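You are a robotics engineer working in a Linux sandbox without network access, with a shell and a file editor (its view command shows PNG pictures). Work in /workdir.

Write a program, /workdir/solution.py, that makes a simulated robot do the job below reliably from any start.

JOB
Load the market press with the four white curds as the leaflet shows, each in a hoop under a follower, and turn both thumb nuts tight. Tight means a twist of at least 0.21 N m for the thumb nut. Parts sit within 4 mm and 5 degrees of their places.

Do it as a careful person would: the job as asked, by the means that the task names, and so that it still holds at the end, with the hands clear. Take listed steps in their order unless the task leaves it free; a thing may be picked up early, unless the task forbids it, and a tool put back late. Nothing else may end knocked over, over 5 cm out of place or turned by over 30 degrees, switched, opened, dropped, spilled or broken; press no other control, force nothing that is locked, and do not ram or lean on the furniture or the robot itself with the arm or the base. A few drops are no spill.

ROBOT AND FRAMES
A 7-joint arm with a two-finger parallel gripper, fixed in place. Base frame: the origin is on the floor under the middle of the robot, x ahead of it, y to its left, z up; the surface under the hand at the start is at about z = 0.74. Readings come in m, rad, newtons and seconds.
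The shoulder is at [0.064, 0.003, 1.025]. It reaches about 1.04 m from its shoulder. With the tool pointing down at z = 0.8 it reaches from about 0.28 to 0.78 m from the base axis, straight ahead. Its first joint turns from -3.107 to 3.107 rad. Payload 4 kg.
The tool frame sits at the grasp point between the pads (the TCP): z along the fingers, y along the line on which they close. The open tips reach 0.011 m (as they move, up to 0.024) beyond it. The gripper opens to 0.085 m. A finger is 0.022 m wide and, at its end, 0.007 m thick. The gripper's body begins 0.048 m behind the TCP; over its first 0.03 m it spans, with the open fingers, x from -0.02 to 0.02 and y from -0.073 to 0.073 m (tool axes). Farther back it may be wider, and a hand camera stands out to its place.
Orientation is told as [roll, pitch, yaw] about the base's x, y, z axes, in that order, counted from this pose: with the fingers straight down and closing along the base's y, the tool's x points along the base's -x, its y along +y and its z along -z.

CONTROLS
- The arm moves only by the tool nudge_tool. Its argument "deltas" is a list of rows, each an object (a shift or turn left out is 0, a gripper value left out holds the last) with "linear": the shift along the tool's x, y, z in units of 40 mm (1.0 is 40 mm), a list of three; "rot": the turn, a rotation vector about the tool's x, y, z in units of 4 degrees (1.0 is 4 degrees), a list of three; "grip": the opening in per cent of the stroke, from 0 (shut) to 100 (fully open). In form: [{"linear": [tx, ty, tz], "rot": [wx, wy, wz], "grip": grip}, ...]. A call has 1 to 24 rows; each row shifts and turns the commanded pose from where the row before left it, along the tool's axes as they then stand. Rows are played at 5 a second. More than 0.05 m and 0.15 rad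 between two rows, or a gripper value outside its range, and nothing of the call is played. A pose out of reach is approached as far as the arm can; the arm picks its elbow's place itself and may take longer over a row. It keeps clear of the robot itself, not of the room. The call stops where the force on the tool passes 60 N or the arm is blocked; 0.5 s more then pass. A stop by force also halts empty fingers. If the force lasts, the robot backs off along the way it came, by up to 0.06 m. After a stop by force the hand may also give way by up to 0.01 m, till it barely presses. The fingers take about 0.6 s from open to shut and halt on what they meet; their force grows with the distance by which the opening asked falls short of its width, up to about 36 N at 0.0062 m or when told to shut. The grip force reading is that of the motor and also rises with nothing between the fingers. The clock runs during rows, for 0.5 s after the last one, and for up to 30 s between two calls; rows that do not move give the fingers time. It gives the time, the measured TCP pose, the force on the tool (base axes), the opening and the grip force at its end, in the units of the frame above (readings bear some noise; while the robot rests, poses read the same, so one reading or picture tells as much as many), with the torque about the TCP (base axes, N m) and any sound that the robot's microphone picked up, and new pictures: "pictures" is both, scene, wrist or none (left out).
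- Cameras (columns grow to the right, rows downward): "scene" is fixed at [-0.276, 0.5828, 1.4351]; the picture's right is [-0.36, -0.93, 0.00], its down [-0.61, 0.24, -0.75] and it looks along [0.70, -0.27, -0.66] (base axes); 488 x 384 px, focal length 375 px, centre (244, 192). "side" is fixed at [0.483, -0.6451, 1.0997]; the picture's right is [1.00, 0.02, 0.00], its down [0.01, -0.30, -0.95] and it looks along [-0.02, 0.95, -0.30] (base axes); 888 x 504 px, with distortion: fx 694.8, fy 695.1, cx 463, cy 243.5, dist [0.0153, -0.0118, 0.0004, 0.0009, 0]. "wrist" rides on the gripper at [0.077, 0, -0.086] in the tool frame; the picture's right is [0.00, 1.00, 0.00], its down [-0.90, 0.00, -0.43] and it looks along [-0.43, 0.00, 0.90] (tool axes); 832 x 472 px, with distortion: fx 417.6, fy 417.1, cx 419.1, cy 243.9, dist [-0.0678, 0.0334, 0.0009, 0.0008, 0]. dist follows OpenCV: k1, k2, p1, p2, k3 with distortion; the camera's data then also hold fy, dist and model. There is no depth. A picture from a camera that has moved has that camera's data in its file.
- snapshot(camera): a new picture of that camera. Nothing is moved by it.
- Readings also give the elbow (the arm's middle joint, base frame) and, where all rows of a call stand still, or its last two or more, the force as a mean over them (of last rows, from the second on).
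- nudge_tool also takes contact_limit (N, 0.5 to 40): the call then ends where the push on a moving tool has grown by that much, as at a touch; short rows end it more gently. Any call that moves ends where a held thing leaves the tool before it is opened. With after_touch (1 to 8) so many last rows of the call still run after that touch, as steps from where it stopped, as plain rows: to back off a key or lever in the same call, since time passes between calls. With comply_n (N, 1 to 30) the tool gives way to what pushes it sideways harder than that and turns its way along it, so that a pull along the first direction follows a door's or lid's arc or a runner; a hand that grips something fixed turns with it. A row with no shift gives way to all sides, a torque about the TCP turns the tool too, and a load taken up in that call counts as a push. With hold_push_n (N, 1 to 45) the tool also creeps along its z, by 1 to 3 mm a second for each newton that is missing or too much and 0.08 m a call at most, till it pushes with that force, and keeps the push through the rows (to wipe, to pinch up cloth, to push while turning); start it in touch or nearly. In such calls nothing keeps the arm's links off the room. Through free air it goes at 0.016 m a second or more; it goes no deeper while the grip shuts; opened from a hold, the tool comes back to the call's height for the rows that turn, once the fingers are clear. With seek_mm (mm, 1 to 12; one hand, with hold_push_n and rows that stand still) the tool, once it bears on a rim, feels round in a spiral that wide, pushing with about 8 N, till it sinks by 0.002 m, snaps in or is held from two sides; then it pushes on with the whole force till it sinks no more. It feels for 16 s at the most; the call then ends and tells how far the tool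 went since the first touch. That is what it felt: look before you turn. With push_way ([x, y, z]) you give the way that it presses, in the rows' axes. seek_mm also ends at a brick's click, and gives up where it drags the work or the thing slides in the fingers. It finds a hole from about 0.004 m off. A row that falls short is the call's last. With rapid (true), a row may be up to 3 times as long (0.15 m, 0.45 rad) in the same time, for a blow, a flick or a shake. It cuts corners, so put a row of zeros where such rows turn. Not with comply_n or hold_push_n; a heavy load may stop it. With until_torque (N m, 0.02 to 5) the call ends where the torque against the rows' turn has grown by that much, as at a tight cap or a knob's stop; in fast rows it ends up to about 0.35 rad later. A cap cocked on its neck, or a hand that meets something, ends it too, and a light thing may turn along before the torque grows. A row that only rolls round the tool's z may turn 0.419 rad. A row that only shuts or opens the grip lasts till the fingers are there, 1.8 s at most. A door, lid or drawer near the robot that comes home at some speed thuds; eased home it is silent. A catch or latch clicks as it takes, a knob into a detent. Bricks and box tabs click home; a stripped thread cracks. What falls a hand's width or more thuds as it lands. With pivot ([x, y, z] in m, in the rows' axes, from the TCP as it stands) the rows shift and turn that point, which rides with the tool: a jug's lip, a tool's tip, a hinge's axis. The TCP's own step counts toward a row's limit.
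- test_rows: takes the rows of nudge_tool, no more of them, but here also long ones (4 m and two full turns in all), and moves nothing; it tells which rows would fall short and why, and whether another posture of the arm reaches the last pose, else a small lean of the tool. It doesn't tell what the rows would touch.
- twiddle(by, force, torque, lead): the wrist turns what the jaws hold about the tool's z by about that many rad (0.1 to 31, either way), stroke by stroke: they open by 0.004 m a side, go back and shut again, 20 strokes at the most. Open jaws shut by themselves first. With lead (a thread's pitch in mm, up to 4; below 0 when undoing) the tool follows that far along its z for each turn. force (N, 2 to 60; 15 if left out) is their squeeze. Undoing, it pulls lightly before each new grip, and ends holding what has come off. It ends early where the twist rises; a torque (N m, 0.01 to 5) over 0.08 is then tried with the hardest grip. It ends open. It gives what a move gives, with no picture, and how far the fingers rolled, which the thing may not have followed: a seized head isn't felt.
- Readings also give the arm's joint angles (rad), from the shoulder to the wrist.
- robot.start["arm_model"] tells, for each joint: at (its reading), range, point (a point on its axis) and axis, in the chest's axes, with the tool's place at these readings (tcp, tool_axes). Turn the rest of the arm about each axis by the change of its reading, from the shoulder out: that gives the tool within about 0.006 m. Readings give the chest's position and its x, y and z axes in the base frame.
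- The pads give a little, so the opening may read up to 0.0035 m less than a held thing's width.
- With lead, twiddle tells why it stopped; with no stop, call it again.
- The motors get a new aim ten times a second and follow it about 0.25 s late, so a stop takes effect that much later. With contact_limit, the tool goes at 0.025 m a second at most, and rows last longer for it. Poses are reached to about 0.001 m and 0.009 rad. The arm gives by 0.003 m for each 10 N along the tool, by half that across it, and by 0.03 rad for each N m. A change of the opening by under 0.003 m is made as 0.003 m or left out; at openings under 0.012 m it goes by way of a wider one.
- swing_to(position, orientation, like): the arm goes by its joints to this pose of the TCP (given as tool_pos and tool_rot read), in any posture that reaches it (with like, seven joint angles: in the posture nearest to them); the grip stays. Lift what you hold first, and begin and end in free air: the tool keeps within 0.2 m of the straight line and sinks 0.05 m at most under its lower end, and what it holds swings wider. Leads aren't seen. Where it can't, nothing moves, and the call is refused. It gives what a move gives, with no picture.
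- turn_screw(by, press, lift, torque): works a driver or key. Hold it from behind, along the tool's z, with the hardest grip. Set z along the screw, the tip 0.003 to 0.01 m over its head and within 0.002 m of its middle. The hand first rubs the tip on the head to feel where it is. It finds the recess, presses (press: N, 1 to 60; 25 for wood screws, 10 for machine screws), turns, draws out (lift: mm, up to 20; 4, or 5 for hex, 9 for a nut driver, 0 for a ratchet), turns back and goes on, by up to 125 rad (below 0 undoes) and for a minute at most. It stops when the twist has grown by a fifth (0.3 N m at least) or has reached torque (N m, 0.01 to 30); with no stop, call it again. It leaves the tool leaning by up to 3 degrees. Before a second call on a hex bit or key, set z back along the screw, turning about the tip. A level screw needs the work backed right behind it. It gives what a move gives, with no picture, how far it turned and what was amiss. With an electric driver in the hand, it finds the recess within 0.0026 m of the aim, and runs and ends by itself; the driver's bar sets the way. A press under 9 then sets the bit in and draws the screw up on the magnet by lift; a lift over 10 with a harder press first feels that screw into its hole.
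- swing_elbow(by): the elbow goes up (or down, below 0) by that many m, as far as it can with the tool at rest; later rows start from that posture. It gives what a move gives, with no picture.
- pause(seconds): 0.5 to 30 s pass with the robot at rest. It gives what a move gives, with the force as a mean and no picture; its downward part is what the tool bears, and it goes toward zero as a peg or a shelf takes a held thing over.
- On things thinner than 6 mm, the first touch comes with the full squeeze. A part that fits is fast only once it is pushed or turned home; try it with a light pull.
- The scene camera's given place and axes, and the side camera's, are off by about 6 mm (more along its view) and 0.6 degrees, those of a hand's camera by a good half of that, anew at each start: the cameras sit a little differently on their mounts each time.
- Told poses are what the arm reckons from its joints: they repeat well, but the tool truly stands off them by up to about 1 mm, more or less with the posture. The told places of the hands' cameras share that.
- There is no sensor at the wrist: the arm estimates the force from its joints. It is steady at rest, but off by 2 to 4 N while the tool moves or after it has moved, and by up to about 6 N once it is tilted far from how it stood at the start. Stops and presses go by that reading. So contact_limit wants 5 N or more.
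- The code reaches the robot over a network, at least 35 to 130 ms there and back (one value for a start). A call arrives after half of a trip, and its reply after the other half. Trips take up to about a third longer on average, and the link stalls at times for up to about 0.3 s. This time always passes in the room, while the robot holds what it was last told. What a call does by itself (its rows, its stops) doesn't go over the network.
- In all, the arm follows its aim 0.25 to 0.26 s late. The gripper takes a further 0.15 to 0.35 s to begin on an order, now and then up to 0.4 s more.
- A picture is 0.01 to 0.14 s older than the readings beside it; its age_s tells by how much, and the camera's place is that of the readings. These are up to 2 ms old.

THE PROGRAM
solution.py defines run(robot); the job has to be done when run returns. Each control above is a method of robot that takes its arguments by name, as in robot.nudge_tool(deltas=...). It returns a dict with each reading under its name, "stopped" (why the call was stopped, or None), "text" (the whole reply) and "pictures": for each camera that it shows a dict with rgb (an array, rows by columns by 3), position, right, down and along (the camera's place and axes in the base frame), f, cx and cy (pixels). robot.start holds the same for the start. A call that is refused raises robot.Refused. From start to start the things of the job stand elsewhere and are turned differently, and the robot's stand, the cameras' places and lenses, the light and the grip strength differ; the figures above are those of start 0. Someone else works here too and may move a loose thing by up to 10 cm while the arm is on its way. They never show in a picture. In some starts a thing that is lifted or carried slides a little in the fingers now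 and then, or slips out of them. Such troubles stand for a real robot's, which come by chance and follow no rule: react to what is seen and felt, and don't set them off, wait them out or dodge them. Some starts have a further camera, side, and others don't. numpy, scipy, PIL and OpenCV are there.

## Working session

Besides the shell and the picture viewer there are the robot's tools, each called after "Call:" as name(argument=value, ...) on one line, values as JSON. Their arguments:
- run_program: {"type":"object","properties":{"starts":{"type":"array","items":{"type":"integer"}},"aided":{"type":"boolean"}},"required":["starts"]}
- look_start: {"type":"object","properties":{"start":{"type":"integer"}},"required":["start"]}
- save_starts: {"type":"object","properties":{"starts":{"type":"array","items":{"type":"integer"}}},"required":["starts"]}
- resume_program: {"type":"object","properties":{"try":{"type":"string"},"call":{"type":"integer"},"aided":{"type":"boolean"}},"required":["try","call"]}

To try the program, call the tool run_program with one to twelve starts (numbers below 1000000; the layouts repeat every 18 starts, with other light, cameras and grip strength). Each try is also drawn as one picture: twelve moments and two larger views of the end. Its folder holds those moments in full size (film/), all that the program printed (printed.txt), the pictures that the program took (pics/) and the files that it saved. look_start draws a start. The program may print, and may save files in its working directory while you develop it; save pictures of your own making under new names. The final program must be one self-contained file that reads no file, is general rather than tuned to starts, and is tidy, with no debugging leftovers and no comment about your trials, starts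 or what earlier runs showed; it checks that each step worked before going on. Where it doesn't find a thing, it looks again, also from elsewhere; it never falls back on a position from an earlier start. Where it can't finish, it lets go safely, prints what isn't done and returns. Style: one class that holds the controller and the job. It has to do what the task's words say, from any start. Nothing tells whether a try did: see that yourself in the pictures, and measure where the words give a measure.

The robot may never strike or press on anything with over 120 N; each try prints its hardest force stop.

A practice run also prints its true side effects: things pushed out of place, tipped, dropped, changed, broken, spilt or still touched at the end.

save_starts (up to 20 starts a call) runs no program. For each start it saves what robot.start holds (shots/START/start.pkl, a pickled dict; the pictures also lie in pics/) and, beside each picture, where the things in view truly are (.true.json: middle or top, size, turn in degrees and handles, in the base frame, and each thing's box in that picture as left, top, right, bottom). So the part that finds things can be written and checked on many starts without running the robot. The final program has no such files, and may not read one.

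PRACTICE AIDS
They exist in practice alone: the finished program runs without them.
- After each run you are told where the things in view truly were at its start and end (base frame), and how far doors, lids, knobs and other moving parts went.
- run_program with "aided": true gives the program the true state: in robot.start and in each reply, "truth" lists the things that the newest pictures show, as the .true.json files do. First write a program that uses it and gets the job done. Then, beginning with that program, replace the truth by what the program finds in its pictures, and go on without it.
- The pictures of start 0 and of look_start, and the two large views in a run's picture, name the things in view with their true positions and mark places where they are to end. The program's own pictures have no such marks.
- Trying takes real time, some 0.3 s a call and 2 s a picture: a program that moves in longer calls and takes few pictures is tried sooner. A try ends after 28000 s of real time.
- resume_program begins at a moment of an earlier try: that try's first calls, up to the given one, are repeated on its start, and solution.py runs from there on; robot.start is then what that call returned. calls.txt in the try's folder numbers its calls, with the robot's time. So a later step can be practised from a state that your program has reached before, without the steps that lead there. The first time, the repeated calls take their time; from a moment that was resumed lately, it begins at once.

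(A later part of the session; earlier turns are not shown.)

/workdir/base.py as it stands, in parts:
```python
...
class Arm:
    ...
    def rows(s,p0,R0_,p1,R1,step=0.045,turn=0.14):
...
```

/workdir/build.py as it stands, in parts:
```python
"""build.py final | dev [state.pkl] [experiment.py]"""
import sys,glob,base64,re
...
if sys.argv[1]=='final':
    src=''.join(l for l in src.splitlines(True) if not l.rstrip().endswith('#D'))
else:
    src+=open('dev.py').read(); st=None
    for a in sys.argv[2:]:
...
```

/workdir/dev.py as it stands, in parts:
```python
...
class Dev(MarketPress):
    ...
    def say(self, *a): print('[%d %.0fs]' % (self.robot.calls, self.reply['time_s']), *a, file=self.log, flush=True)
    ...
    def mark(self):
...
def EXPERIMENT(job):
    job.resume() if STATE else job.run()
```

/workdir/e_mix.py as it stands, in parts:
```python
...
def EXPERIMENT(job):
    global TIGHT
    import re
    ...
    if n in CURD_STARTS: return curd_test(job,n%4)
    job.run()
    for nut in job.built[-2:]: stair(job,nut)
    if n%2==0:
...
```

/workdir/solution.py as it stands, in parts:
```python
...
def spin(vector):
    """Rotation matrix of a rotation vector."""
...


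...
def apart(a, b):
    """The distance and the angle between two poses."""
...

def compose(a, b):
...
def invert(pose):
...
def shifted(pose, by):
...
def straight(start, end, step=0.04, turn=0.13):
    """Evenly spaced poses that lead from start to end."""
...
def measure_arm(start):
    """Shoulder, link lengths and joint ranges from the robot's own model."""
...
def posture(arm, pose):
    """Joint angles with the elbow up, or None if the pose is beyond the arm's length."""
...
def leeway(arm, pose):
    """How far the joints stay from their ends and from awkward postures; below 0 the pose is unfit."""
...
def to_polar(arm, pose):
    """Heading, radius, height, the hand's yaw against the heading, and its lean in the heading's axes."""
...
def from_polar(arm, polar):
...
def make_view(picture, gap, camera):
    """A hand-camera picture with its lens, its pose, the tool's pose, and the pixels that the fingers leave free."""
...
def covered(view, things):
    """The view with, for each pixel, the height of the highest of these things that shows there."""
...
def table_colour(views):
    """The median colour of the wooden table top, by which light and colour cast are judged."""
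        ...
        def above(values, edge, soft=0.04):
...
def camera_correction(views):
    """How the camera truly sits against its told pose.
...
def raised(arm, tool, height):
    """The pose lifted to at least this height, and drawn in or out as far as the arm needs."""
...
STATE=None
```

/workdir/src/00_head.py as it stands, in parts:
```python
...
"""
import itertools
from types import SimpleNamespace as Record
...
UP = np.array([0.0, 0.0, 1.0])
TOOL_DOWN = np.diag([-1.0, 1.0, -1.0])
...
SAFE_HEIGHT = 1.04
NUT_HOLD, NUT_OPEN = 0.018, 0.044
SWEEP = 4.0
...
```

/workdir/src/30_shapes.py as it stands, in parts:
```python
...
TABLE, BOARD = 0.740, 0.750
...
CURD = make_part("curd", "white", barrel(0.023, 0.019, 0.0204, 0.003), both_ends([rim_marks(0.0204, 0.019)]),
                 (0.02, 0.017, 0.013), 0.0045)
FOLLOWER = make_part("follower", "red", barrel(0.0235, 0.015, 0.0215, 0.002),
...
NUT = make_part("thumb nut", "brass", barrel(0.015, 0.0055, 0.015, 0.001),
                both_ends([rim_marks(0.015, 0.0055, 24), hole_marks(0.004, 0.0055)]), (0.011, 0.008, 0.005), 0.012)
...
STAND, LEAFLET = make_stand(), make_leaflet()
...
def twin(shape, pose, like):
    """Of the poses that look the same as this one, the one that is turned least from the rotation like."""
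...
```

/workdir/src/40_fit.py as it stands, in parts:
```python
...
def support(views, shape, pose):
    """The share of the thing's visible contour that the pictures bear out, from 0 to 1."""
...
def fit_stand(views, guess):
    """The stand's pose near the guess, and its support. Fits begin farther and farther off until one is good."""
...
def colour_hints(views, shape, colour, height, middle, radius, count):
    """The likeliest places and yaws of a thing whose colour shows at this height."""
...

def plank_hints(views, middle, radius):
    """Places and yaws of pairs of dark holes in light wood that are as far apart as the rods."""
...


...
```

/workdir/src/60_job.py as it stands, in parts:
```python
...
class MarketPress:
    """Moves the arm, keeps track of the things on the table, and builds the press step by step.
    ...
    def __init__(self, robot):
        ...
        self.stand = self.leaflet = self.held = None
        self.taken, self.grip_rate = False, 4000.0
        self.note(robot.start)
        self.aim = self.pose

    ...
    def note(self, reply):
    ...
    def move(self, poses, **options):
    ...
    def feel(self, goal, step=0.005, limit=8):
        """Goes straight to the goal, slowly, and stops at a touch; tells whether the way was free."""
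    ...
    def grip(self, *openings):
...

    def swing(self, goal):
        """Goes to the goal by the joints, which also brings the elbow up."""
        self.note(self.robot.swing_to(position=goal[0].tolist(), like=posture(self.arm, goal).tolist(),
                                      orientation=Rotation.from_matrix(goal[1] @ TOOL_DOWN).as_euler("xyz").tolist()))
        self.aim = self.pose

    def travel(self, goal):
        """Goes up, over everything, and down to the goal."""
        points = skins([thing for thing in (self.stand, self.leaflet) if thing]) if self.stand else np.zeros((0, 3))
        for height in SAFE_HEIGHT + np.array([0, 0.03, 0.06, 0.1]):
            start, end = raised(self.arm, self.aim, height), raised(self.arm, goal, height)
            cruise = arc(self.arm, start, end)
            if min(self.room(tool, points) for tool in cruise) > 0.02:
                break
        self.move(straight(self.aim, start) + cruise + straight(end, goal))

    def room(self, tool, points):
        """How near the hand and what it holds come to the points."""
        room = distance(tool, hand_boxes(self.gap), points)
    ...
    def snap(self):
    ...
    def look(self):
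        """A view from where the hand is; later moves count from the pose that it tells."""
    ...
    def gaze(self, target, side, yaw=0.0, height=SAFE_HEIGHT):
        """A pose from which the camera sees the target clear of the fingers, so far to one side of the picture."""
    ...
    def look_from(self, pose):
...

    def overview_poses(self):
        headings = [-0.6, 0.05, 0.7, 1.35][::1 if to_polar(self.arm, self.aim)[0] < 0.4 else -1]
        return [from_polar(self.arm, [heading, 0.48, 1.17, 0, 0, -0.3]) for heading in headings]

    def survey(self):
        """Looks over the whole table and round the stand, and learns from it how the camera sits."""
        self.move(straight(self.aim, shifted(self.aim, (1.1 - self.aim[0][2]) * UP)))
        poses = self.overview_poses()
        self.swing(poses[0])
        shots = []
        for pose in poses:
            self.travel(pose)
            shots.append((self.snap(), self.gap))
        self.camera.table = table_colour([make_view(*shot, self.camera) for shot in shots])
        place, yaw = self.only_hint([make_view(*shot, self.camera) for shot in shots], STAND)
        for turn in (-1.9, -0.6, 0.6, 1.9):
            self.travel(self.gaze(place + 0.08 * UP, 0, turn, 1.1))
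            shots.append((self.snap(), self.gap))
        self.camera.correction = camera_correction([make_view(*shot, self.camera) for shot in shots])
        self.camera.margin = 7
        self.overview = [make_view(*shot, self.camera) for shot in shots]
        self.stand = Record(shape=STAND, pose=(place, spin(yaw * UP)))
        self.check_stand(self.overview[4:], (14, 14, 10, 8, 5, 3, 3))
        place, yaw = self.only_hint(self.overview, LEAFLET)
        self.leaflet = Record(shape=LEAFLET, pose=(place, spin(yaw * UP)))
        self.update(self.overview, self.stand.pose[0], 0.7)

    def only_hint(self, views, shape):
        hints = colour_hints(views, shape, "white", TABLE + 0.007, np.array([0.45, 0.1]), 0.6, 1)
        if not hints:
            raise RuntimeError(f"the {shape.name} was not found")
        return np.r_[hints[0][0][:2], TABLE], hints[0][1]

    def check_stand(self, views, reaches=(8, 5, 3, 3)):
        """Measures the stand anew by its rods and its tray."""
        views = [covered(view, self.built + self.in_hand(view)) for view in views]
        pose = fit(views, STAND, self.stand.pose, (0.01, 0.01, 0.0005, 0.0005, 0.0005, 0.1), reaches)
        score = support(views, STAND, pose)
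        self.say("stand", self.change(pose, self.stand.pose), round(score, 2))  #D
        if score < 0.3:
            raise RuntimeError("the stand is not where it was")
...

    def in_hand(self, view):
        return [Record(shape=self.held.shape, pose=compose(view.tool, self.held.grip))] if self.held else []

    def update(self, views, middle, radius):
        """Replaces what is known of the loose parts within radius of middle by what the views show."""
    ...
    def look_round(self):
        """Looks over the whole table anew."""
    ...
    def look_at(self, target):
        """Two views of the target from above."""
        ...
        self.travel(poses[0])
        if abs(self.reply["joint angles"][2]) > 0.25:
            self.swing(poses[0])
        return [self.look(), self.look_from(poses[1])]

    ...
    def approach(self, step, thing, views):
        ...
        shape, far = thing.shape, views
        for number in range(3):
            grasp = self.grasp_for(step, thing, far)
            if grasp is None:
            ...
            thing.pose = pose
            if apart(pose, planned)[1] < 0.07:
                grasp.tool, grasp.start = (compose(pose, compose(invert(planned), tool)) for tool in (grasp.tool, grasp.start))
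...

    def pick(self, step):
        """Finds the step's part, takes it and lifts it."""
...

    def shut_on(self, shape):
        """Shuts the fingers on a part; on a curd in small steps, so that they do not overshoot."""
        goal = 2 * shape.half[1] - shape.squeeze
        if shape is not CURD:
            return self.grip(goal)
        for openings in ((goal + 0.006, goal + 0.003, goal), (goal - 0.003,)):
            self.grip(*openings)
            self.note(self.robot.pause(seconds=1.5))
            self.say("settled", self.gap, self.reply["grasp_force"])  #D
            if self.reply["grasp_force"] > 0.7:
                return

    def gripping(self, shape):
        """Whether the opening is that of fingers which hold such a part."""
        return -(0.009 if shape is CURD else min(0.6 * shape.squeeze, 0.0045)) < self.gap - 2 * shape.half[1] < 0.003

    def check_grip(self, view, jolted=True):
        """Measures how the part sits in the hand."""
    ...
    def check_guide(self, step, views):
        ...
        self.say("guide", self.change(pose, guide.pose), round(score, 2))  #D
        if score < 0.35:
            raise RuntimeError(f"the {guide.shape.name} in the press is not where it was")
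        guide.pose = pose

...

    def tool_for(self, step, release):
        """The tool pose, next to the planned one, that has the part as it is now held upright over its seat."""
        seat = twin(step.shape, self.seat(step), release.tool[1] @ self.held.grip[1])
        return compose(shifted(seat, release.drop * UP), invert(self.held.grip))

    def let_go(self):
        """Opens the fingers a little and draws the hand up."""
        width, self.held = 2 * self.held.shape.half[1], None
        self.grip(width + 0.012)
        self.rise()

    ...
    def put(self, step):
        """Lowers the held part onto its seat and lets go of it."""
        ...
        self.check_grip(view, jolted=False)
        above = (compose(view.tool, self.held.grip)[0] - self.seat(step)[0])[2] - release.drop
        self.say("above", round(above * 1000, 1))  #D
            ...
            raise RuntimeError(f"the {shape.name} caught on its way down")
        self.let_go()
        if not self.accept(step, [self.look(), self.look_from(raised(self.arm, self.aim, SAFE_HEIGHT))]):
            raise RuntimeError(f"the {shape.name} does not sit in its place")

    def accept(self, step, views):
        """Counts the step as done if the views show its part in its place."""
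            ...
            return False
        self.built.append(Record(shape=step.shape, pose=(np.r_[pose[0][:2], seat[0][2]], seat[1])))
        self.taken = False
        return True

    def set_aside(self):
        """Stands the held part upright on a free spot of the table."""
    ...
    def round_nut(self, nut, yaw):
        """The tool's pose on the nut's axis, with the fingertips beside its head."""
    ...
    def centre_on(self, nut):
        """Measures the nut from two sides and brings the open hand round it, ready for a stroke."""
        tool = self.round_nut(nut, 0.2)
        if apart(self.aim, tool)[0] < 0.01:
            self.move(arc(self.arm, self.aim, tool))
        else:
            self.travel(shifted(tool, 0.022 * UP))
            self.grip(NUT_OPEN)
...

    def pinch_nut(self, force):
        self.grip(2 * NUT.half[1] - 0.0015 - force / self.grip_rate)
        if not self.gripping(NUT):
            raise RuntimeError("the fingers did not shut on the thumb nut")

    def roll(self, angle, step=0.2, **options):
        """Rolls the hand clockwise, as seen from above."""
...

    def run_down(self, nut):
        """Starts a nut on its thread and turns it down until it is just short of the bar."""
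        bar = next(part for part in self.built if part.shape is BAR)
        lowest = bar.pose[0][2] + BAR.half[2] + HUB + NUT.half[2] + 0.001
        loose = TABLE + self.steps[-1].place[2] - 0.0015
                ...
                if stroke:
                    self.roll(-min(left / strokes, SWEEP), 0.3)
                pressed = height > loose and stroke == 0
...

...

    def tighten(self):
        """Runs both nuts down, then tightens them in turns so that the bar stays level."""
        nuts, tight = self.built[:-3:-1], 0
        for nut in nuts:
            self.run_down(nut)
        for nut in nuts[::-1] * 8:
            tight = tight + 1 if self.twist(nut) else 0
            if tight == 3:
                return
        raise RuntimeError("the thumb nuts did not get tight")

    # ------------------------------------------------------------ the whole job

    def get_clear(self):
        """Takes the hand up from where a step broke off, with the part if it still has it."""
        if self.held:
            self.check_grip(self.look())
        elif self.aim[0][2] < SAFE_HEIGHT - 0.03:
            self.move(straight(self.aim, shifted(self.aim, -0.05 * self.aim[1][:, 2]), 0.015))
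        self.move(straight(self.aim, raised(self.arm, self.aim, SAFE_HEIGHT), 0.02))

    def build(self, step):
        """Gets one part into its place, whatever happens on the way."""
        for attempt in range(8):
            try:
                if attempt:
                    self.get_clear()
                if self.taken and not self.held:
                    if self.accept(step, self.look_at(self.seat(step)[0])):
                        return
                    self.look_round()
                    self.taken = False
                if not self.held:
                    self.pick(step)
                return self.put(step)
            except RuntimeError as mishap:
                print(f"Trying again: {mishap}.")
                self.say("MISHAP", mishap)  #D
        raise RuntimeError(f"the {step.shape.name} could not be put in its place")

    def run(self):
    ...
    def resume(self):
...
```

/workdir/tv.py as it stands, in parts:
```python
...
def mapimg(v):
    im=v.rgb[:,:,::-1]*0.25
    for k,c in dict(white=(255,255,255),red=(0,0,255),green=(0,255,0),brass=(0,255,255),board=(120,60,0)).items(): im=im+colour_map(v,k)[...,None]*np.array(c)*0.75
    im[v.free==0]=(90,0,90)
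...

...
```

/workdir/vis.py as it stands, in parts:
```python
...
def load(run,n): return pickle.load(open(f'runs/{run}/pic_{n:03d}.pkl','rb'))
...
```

```bash
cd /workdir && python3 - <<'E'
def sub(path, old, new):
    s=open(path).read(); assert s.count(old)==1,(path,old,s.count(old))
    open(path,'w').write(s.replace(old,new))
def between(path, a, b, new):
    s=open(path).read(); i=s.index(a); j=s.index(b,i) if b else len(s)
    open(path,'w').write(s[:i]+new+s[j:])
J='src/60_job.py'
sub(J,'''        self.taken, self.grip_rate = False, 4000.0
''','''        self.taken, self.catches, self.grip_rate = False, 0, 4000.0
        self.overview, self.vantages = [], itertools.cycle(VANTAGES)
''')
between(J,'    def swing(self','    def travel(self','''    def swing(self, goal):
        """Goes to the goal by the joints, which also brings the elbow up; where that is refused, by rows."""
        try:
            self.note(self.robot.swing_to(position=goal[0].tolist(), like=posture(self.arm, goal).tolist(),
                                          orientation=Rotation.from_matrix(goal[1] @ TOOL_DOWN).as_euler("xyz").tolist()))
            self.aim = self.pose
        except self.robot.Refused:
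            self.say("swing refused")  #D
            self.roll(self.reply["joint angles"][6])
            self.travel(goal)

    def roll(self, angle, step=0.22, **options):
        """Rolls the hand clockwise, as seen from above."""
        count = int(abs(angle) / step) + 1
        self.move([(self.aim[0], self.aim[1] @ spin(angle * share * UP)) for share in np.arange(1, count + 1) / count],
                  **options)

''')
between(J,'    def roll(self, angle, step=0.2, **options)','    def run_down(','')
between(J,'    def overview_poses(self','    def in_hand(','''    def overview_poses(self):
        """Poses that show the whole table between them; from one call to the next they differ."""
        aside, radius, lean = next(self.vantages)
        headings = [-0.6, 0.05, 0.7, 1.35][::1 if to_polar(self.arm, self.aim)[0] < 0.4 else -1]
        return [from_polar(self.arm, [heading + aside, radius, 1.17, 0, 0, lean]) for heading in headings]

    def survey(self):
        """Looks over the whole table and round the stand, and learns from it how the camera sits."""
        def views_from(poses):
            for pose in poses:
                self.travel(pose)
                shots.append((self.snap(), self.gap))
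            return [make_view(*shot, self.camera) for shot in shots]

        shots, poses = [], self.overview_poses()
        self.move(straight(self.aim, shifted(self.aim, (1.1 - self.aim[0][2]) * UP)))
        self.swing(poses[0])
        self.camera.table = table_colour(views_from(poses))
        stand = white_thing(views_from([]), STAND)
        self.camera.correction = camera_correction(
            views_from(self.gaze(stand.pose[0] + 0.08 * UP, 0, yaw, 1.1) for yaw in (-1.9, -0.6, 0.6, 1.9)))
        self.camera.margin = 7
        self.overview = views_from([])
        self.stand, self.leaflet = stand, white_thing(self.overview, LEAFLET)
        self.check_stand(self.overview[4:])
        self.update(self.overview, self.stand.pose[0], 0.7)

    def check_stand(self, views):
        """Measures the stand anew by its rods and its tray. If it is gone, seeks it and raises RuntimeError."""
        pose, score = fit_stand([covered(view, self.built + self.in_hand(view)) for view in views], self.stand.pose)
        self.say("stand", self.change(pose, self.stand.pose), round(score, 2))  #D
        if score > 0.55:
            return self.shift_stand(pose)
        views = [self.look_from(pose) for pose in self.overview_poses()]
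        pose, score = fit_stand(views, white_thing(views, STAND).pose)
        self.say("sought", self.change(pose, self.stand.pose), round(score, 2), round(support(views, STAND, self.stand.pose), 2))  #D
        if score > support(views, STAND, self.stand.pose) + 0.15:
            self.shift_stand(twin(STAND, pose, self.stand.pose[1]))
        raise RuntimeError("the stand had to be sought anew")

    def shift_stand(self, pose):
        """Takes this as the stand's pose; what is built on the stand goes along."""
        change = compose(pose, invert(self.stand.pose))
        for thing in self.built + [self.stand]:
            thing.pose = compose(change, thing.pose)

''')
sub(J,'''        if abs(self.reply["joint angles"][2]) > 0.25:
            self.swing(poses[0])''','''        if abs(self.reply["joint angles"][2]) > 0.25 and not self.held:
            self.swing(poses[0])''')
sub(J,'''            if apart(pose, planned)[1] < 0.07:''','''            if apart(pose, planned)[1] < agreement:''')
sub(J,'''        for number in range(3):
            grasp''','''        for agreement in (0.07, 0.09, 0.13):
            grasp''')
between(J,'    def shut_on(self','    def gripping(','''    def shut_on(self, shape):
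        """Shuts the fingers on a part; on a curd in small steps, so that they do not overshoot."""
        goal = 2 * shape.half[1] - shape.squeeze
        if shape is not CURD:
            return self.grip(goal)
        for openings in ((goal + 0.0052, goal + 0.003, goal), (goal - 0.003,)):
            for opening in openings:
                self.grip(opening)
            self.note(self.robot.pause(seconds=1.5))
            self.say("settled", self.gap, self.reply["grasp_force"])  #D
            if self.reply["grasp_force"] > 0.7:
                return

''')
sub('src/30_shapes.py','(0.02, 0.017, 0.013), 0.0045)','(0.02, 0.017, 0.013), 0.004)')
sub(J,'''        if score < 0.35:
            raise RuntimeError(f"the {guide''','''        if score < 0.35:
            self.check_stand(self.look_at(self.stand.pose[0] + 0.1 * UP))
            raise RuntimeError(f"the {guide''')
between(J,'    def tool_for(self','    def let_go(','''    def tool_for(self, step, release):
        """The tool pose, next to the planned one, that has the part as it is now held upright over its seat.

        A part that keeps catching is tried a little to one side and another.
        """
        seat = twin(step.shape, self.seat(step), release.tool[1] @ self.held.grip[1])
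        aside = spin(2.4 * self.catches * UP)[:, 0] * (0.0008 if self.catches > 1 else 0)
        return compose(shifted(seat, release.drop * UP + aside), invert(self.held.grip))

''')
between(J,'''        above = (compose(view.tool''','''        self.let_go()
        if not self.accept''','''        miss = compose(view.tool, self.held.grip)[0] - self.seat(step)[0] - release.drop * UP
        self.say("miss", miss * 1000)  #D
        if miss[2] > 0.0035:
            self.catches += 1
            raise RuntimeError(f"the {shape.name} caught on its way down")
        if not shape.is_round and np.linalg.norm(miss[:2]) > 0.0007:
            self.feel(shifted(self.aim, -miss * (1, 1, 0)))
''')
sub(J,'''        self.built.append(Record(shape=step.shape, pose=(np.r_[pose[0][:2], seat[0][2]], seat[1])))
        self.taken = False
''','''        self.built.append(Record(shape=step.shape, pose=(np.r_[pose[0][:2], seat[0][2]], seat[1])))
        self.taken, self.catches = False, 0
''')
sub(J,'''        tool = self.round_nut(nut, 0.2)
        if apart''','''        tool = self.round_nut(nut, 0.2)
        if abs(self.reply["joint angles"][2]) > 0.6:
            self.travel(shifted(tool, 0.1 * UP))
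            self.swing(self.aim)
        if apart''')
sub(J,'''        if not self.gripping(NUT):
''','''        if not self.gripping(NUT) or self.reply["grasp_force"] < 3:
''')
sub(J,'HUB + NUT.half[2] + 0.001','HUB + NUT.half[2] + 0.0005')
sub(J,'self.roll(-min(left / strokes, SWEEP), 0.3)','self.roll(-min(left / strokes, SWEEP))')
between(J,'    def tighten(self','XXXX' and None,'''    def tighten(self):
        """Runs both nuts down, then tightens them in turns so that the bar stays level."""
        nuts, tight = self.built[-2:], 0
        for nut in nuts[::-1]:
            self.insist(3, self.run_down, nut)
        for nut in nuts * 8:
            tight = tight + 1 if self.insist(3, self.twist, nut) else 0
            if tight == 3:
                return
        raise RuntimeError("the thumb nuts keep turning")

    # ------------------------------------------------------------ the whole job

    def get_clear(self):
        """Takes the hand up from where a step broke off, with the part if it still has it."""
        if self.held:
            self.check_grip(self.look())
        elif self.aim[0][2] < SAFE_HEIGHT - 0.03:
            if len(self.built) == len(self.steps):
                self.grip(NUT_OPEN)
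            self.move(straight(self.aim, shifted(self.aim, -0.05 * self.aim[1][:, 2]), 0.015))
        self.move(straight(self.aim, raised(self.arm, self.aim, SAFE_HEIGHT), 0.02))

    def insist(self, attempts, work, *arguments):
        """Does the work; after a mishap the hand gets clear and begins it anew."""
        for attempt in range(attempts):
            try:
                if attempt:
                    self.get_clear()
                return work(*arguments)
            except (RuntimeError, self.robot.Refused) as mishap:
                self.say("MISHAP", mishap)  #D
                if attempt == attempts - 1:
                    raise
                print(f"Trying again: {mishap}.")

    def build(self, step):
        """Gets one part into its place, also one that is in the hand already or has left it."""
        if self.taken and not self.held:
            if self.accept(step, self.look_at(self.seat(step)[0])):
                return
            self.look_round()
            self.taken = False
        if not self.held:
            self.pick(step)
        self.put(step)

    def inspect(self):
        """Looks over the table a last time, which also takes the hand clear: no part may have left the press."""
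        self.look_round()
        for thing in self.loose:
            if thing.score > 0.7:
                raise RuntimeError(f"a {thing.shape.name} lies outside the press")

    def withdraw(self):
        """Sets down what the hand holds and takes the hand up."""
        self.get_clear()
        if self.held:
            self.set_aside()
            self.get_clear()

    def run(self):
        tight = False
        try:
            if not self.stand:  #D
                self.insist(3, self.survey)  #D
            self.insist(3, self.survey)  #F
            for step in self.steps:  #F
            for step in self.steps[len(self.built):]:  #D
                self.mark()  #D
                self.insist(10, self.build, step)
            self.mark()  #D
            self.tighten()
            tight = True
            self.mark()  #D
            self.insist(2, self.inspect)
            print("The press is loaded and both thumb nuts are tight.")
        except (RuntimeError, ValueError, self.robot.Refused) as reason:
            self.say("GAVE UP", traceback.format_exc())  #D
            left = [f"put in a {step.shape.name}" for step in self.steps[len(self.built):]]
            left += [] if tight else ["tighten the thumb nuts"]
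            print(f"Stopped: {reason}. Not done: {', '.join(left) or 'get that part back into the press'}.")
            with contextlib.suppress(RuntimeError, self.robot.Refused):
                self.insist(3, self.withdraw)


def run(robot):
    MarketPress(robot).run()
''')
sub('src/00_head.py','import itertools','import contextlib\nimport itertools')
sub('src/00_head.py','NUT_HOLD,','VANTAGES = (0.0, 0.48, -0.3), (0.3, 0.42, -0.1), (-0.3, 0.52, -0.45)\nNUT_HOLD,')
sub('src/40_fit.py','''def plank_hints(''','''def white_thing(views, shape):
    """The stand or the leaflet, found roughly by its white lower edge."""
    hints = colour_hints(views, shape, "white", TABLE + 0.007, np.array([0.45, 0.1]), 0.6, 1)
    if not hints:
        raise RuntimeError(f"the {shape.name} was not found")
    place, yaw = hints[0]
    return Record(shape=shape, pose=(np.r_[place[:2], TABLE], spin(yaw * UP)))


def plank_hints(''')
sub('build.py','''    src=''.join(l for l in src.splitlines(True) if not l.rstrip().endswith('#D'))
else:
''','''    src=''.join(l.replace('  #F','') for l in src.splitlines(True) if not l.rstrip().endswith('#D'))
else:
    src=''.join(l for l in src.splitlines(True) if not l.rstrip().endswith('#F'))
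''')
sub('dev.py','    job.resume() if STATE else job.run()','    job.run()')
E
sed -i 's/colour_map(v,k)/likeness(v,k,np.dstack(np.meshgrid(np.arange(832),np.arange(472))))/' tv.py
python3 build.py final && python3 -m pyflakes solution.py 2>/dev/null; python3 build.py dev
cat > t_v.py <<'E'
from tv import *
for s in (0,4,9,16):
    st=pickle.load(open(f'shots/{s}/start.pkl','rb')); arm=measure_arm(st)
    print(s,[round(min(leeway(arm,from_polar(arm,[h+a,r,1.17,0,0,l])) for h in (-0.6,1.35)),2) for a,r,l in VANTAGES])
E
python3 t_v.py; cat e_mix.py | head -40
```

```text
1537 lines
1619 lines
0 [np.float64(0.61), np.float64(0.37), np.float64(0.81)]
4 [np.float64(0.61), np.float64(0.37), np.float64(0.81)]
9 [np.float64(0.61), np.float64(0.37), np.float64(0.81)]
16 [np.float64(0.61), np.float64(0.37), np.float64(0.81)]
def width_of(v,pose):
    best=[]
    for sy in np.arange(0.86,1.01,0.02):
        sh=as_held(CURD,0.046*sy); p=fit([v],sh,pose,(0.003,0.003,0.001,0.01,0.01,0.01),(12,8,5,3,3)); mm,ww=edge_offsets(v,sh,contour(v,sh,p),3)
        best.append((((1-np.minimum(mm**2,2)/2)*ww).sum(),sy))
    return max(best)[1]
def curd_test(job,k):
    job.survey(); job.mark()
    step=job.steps[3]; job.built=[]; done=[]
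    step=Record(**{**vars(step),'guide':None})
    job.release_for=lambda *a: Record(cost=0)
    ways=[('A',[[47.5,44.5,41.5]]),('B1',[[47.5,44.5,41.5,42.8]]),('B2',[[47.5],[45.3],[42.3]]),('B3',[[46.5,44.3,41.3,41.9]])]
    for name,calls in ways[k:]+ways[:k]:
        job.loose=[t for t in job.loose if not any(np.linalg.norm(t.pose[0]-d)<0.03 for d in done)]
        for attempt in range(3):
            try:
                thing,views=job.find(step); grasp=job.approach(step,thing,views); break
            except RuntimeError: pass
        done.append(thing.pose[0])
        job.move(straight(job.aim,grasp.start)); job.feel(grasp.tool)
        pose=compose(grasp.tool,invert(grasp.hold)); out=[]
        for n in range(80):
            for rows in calls:
                t0=job.reply['time_s']; job.note(job.robot.nudge_tool(deltas=[{'grip':0.1*a/STROKE} for a in rows]))
            g,f,d=job.gap,job.reply['grasp_force'],job.reply['time_s']-t0
            job.note(job.robot.nudge_tool(deltas=[{},{},{}]))
            out.append('%.1f/%.1f/%.1f'%(g*1000,f,d)+('>%.1f'%(job.gap*1000) if abs(job.gap-g)>0.0005 else ''))
            job.note(job.robot.nudge_tool(deltas=[{'grip':68}]))
            if n%8==7:
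                w=width_of(job.look(),pose); out.append('[%.0f]'%(100*w))
                if w<0.97: break
        job.say('RESULT',name,'t%.0f'%np.degrees(tilt_of(pose[1])),' '.join(out))
        job.move(straight(job.aim,grasp.start))
def stair(job,nut):
    job.centre_on(nut); job.grip(0.018); job.look(); out=['%.2f'%job.reply['ft_torque'][2]]
    for i in range(14):
        job.follow([(job.aim[0],job.aim[1]@spin(0.05*UP))]); out.append('%.2f'%job.reply['ft_torque'][2])
        if i==4: job.look()
    job.say('STAIR',*out,job.gap); job.look(); job.grip(0.044); job.say('open',job.reply['ft_torque']); job.rise()
def EXPERIMENT(job):
```

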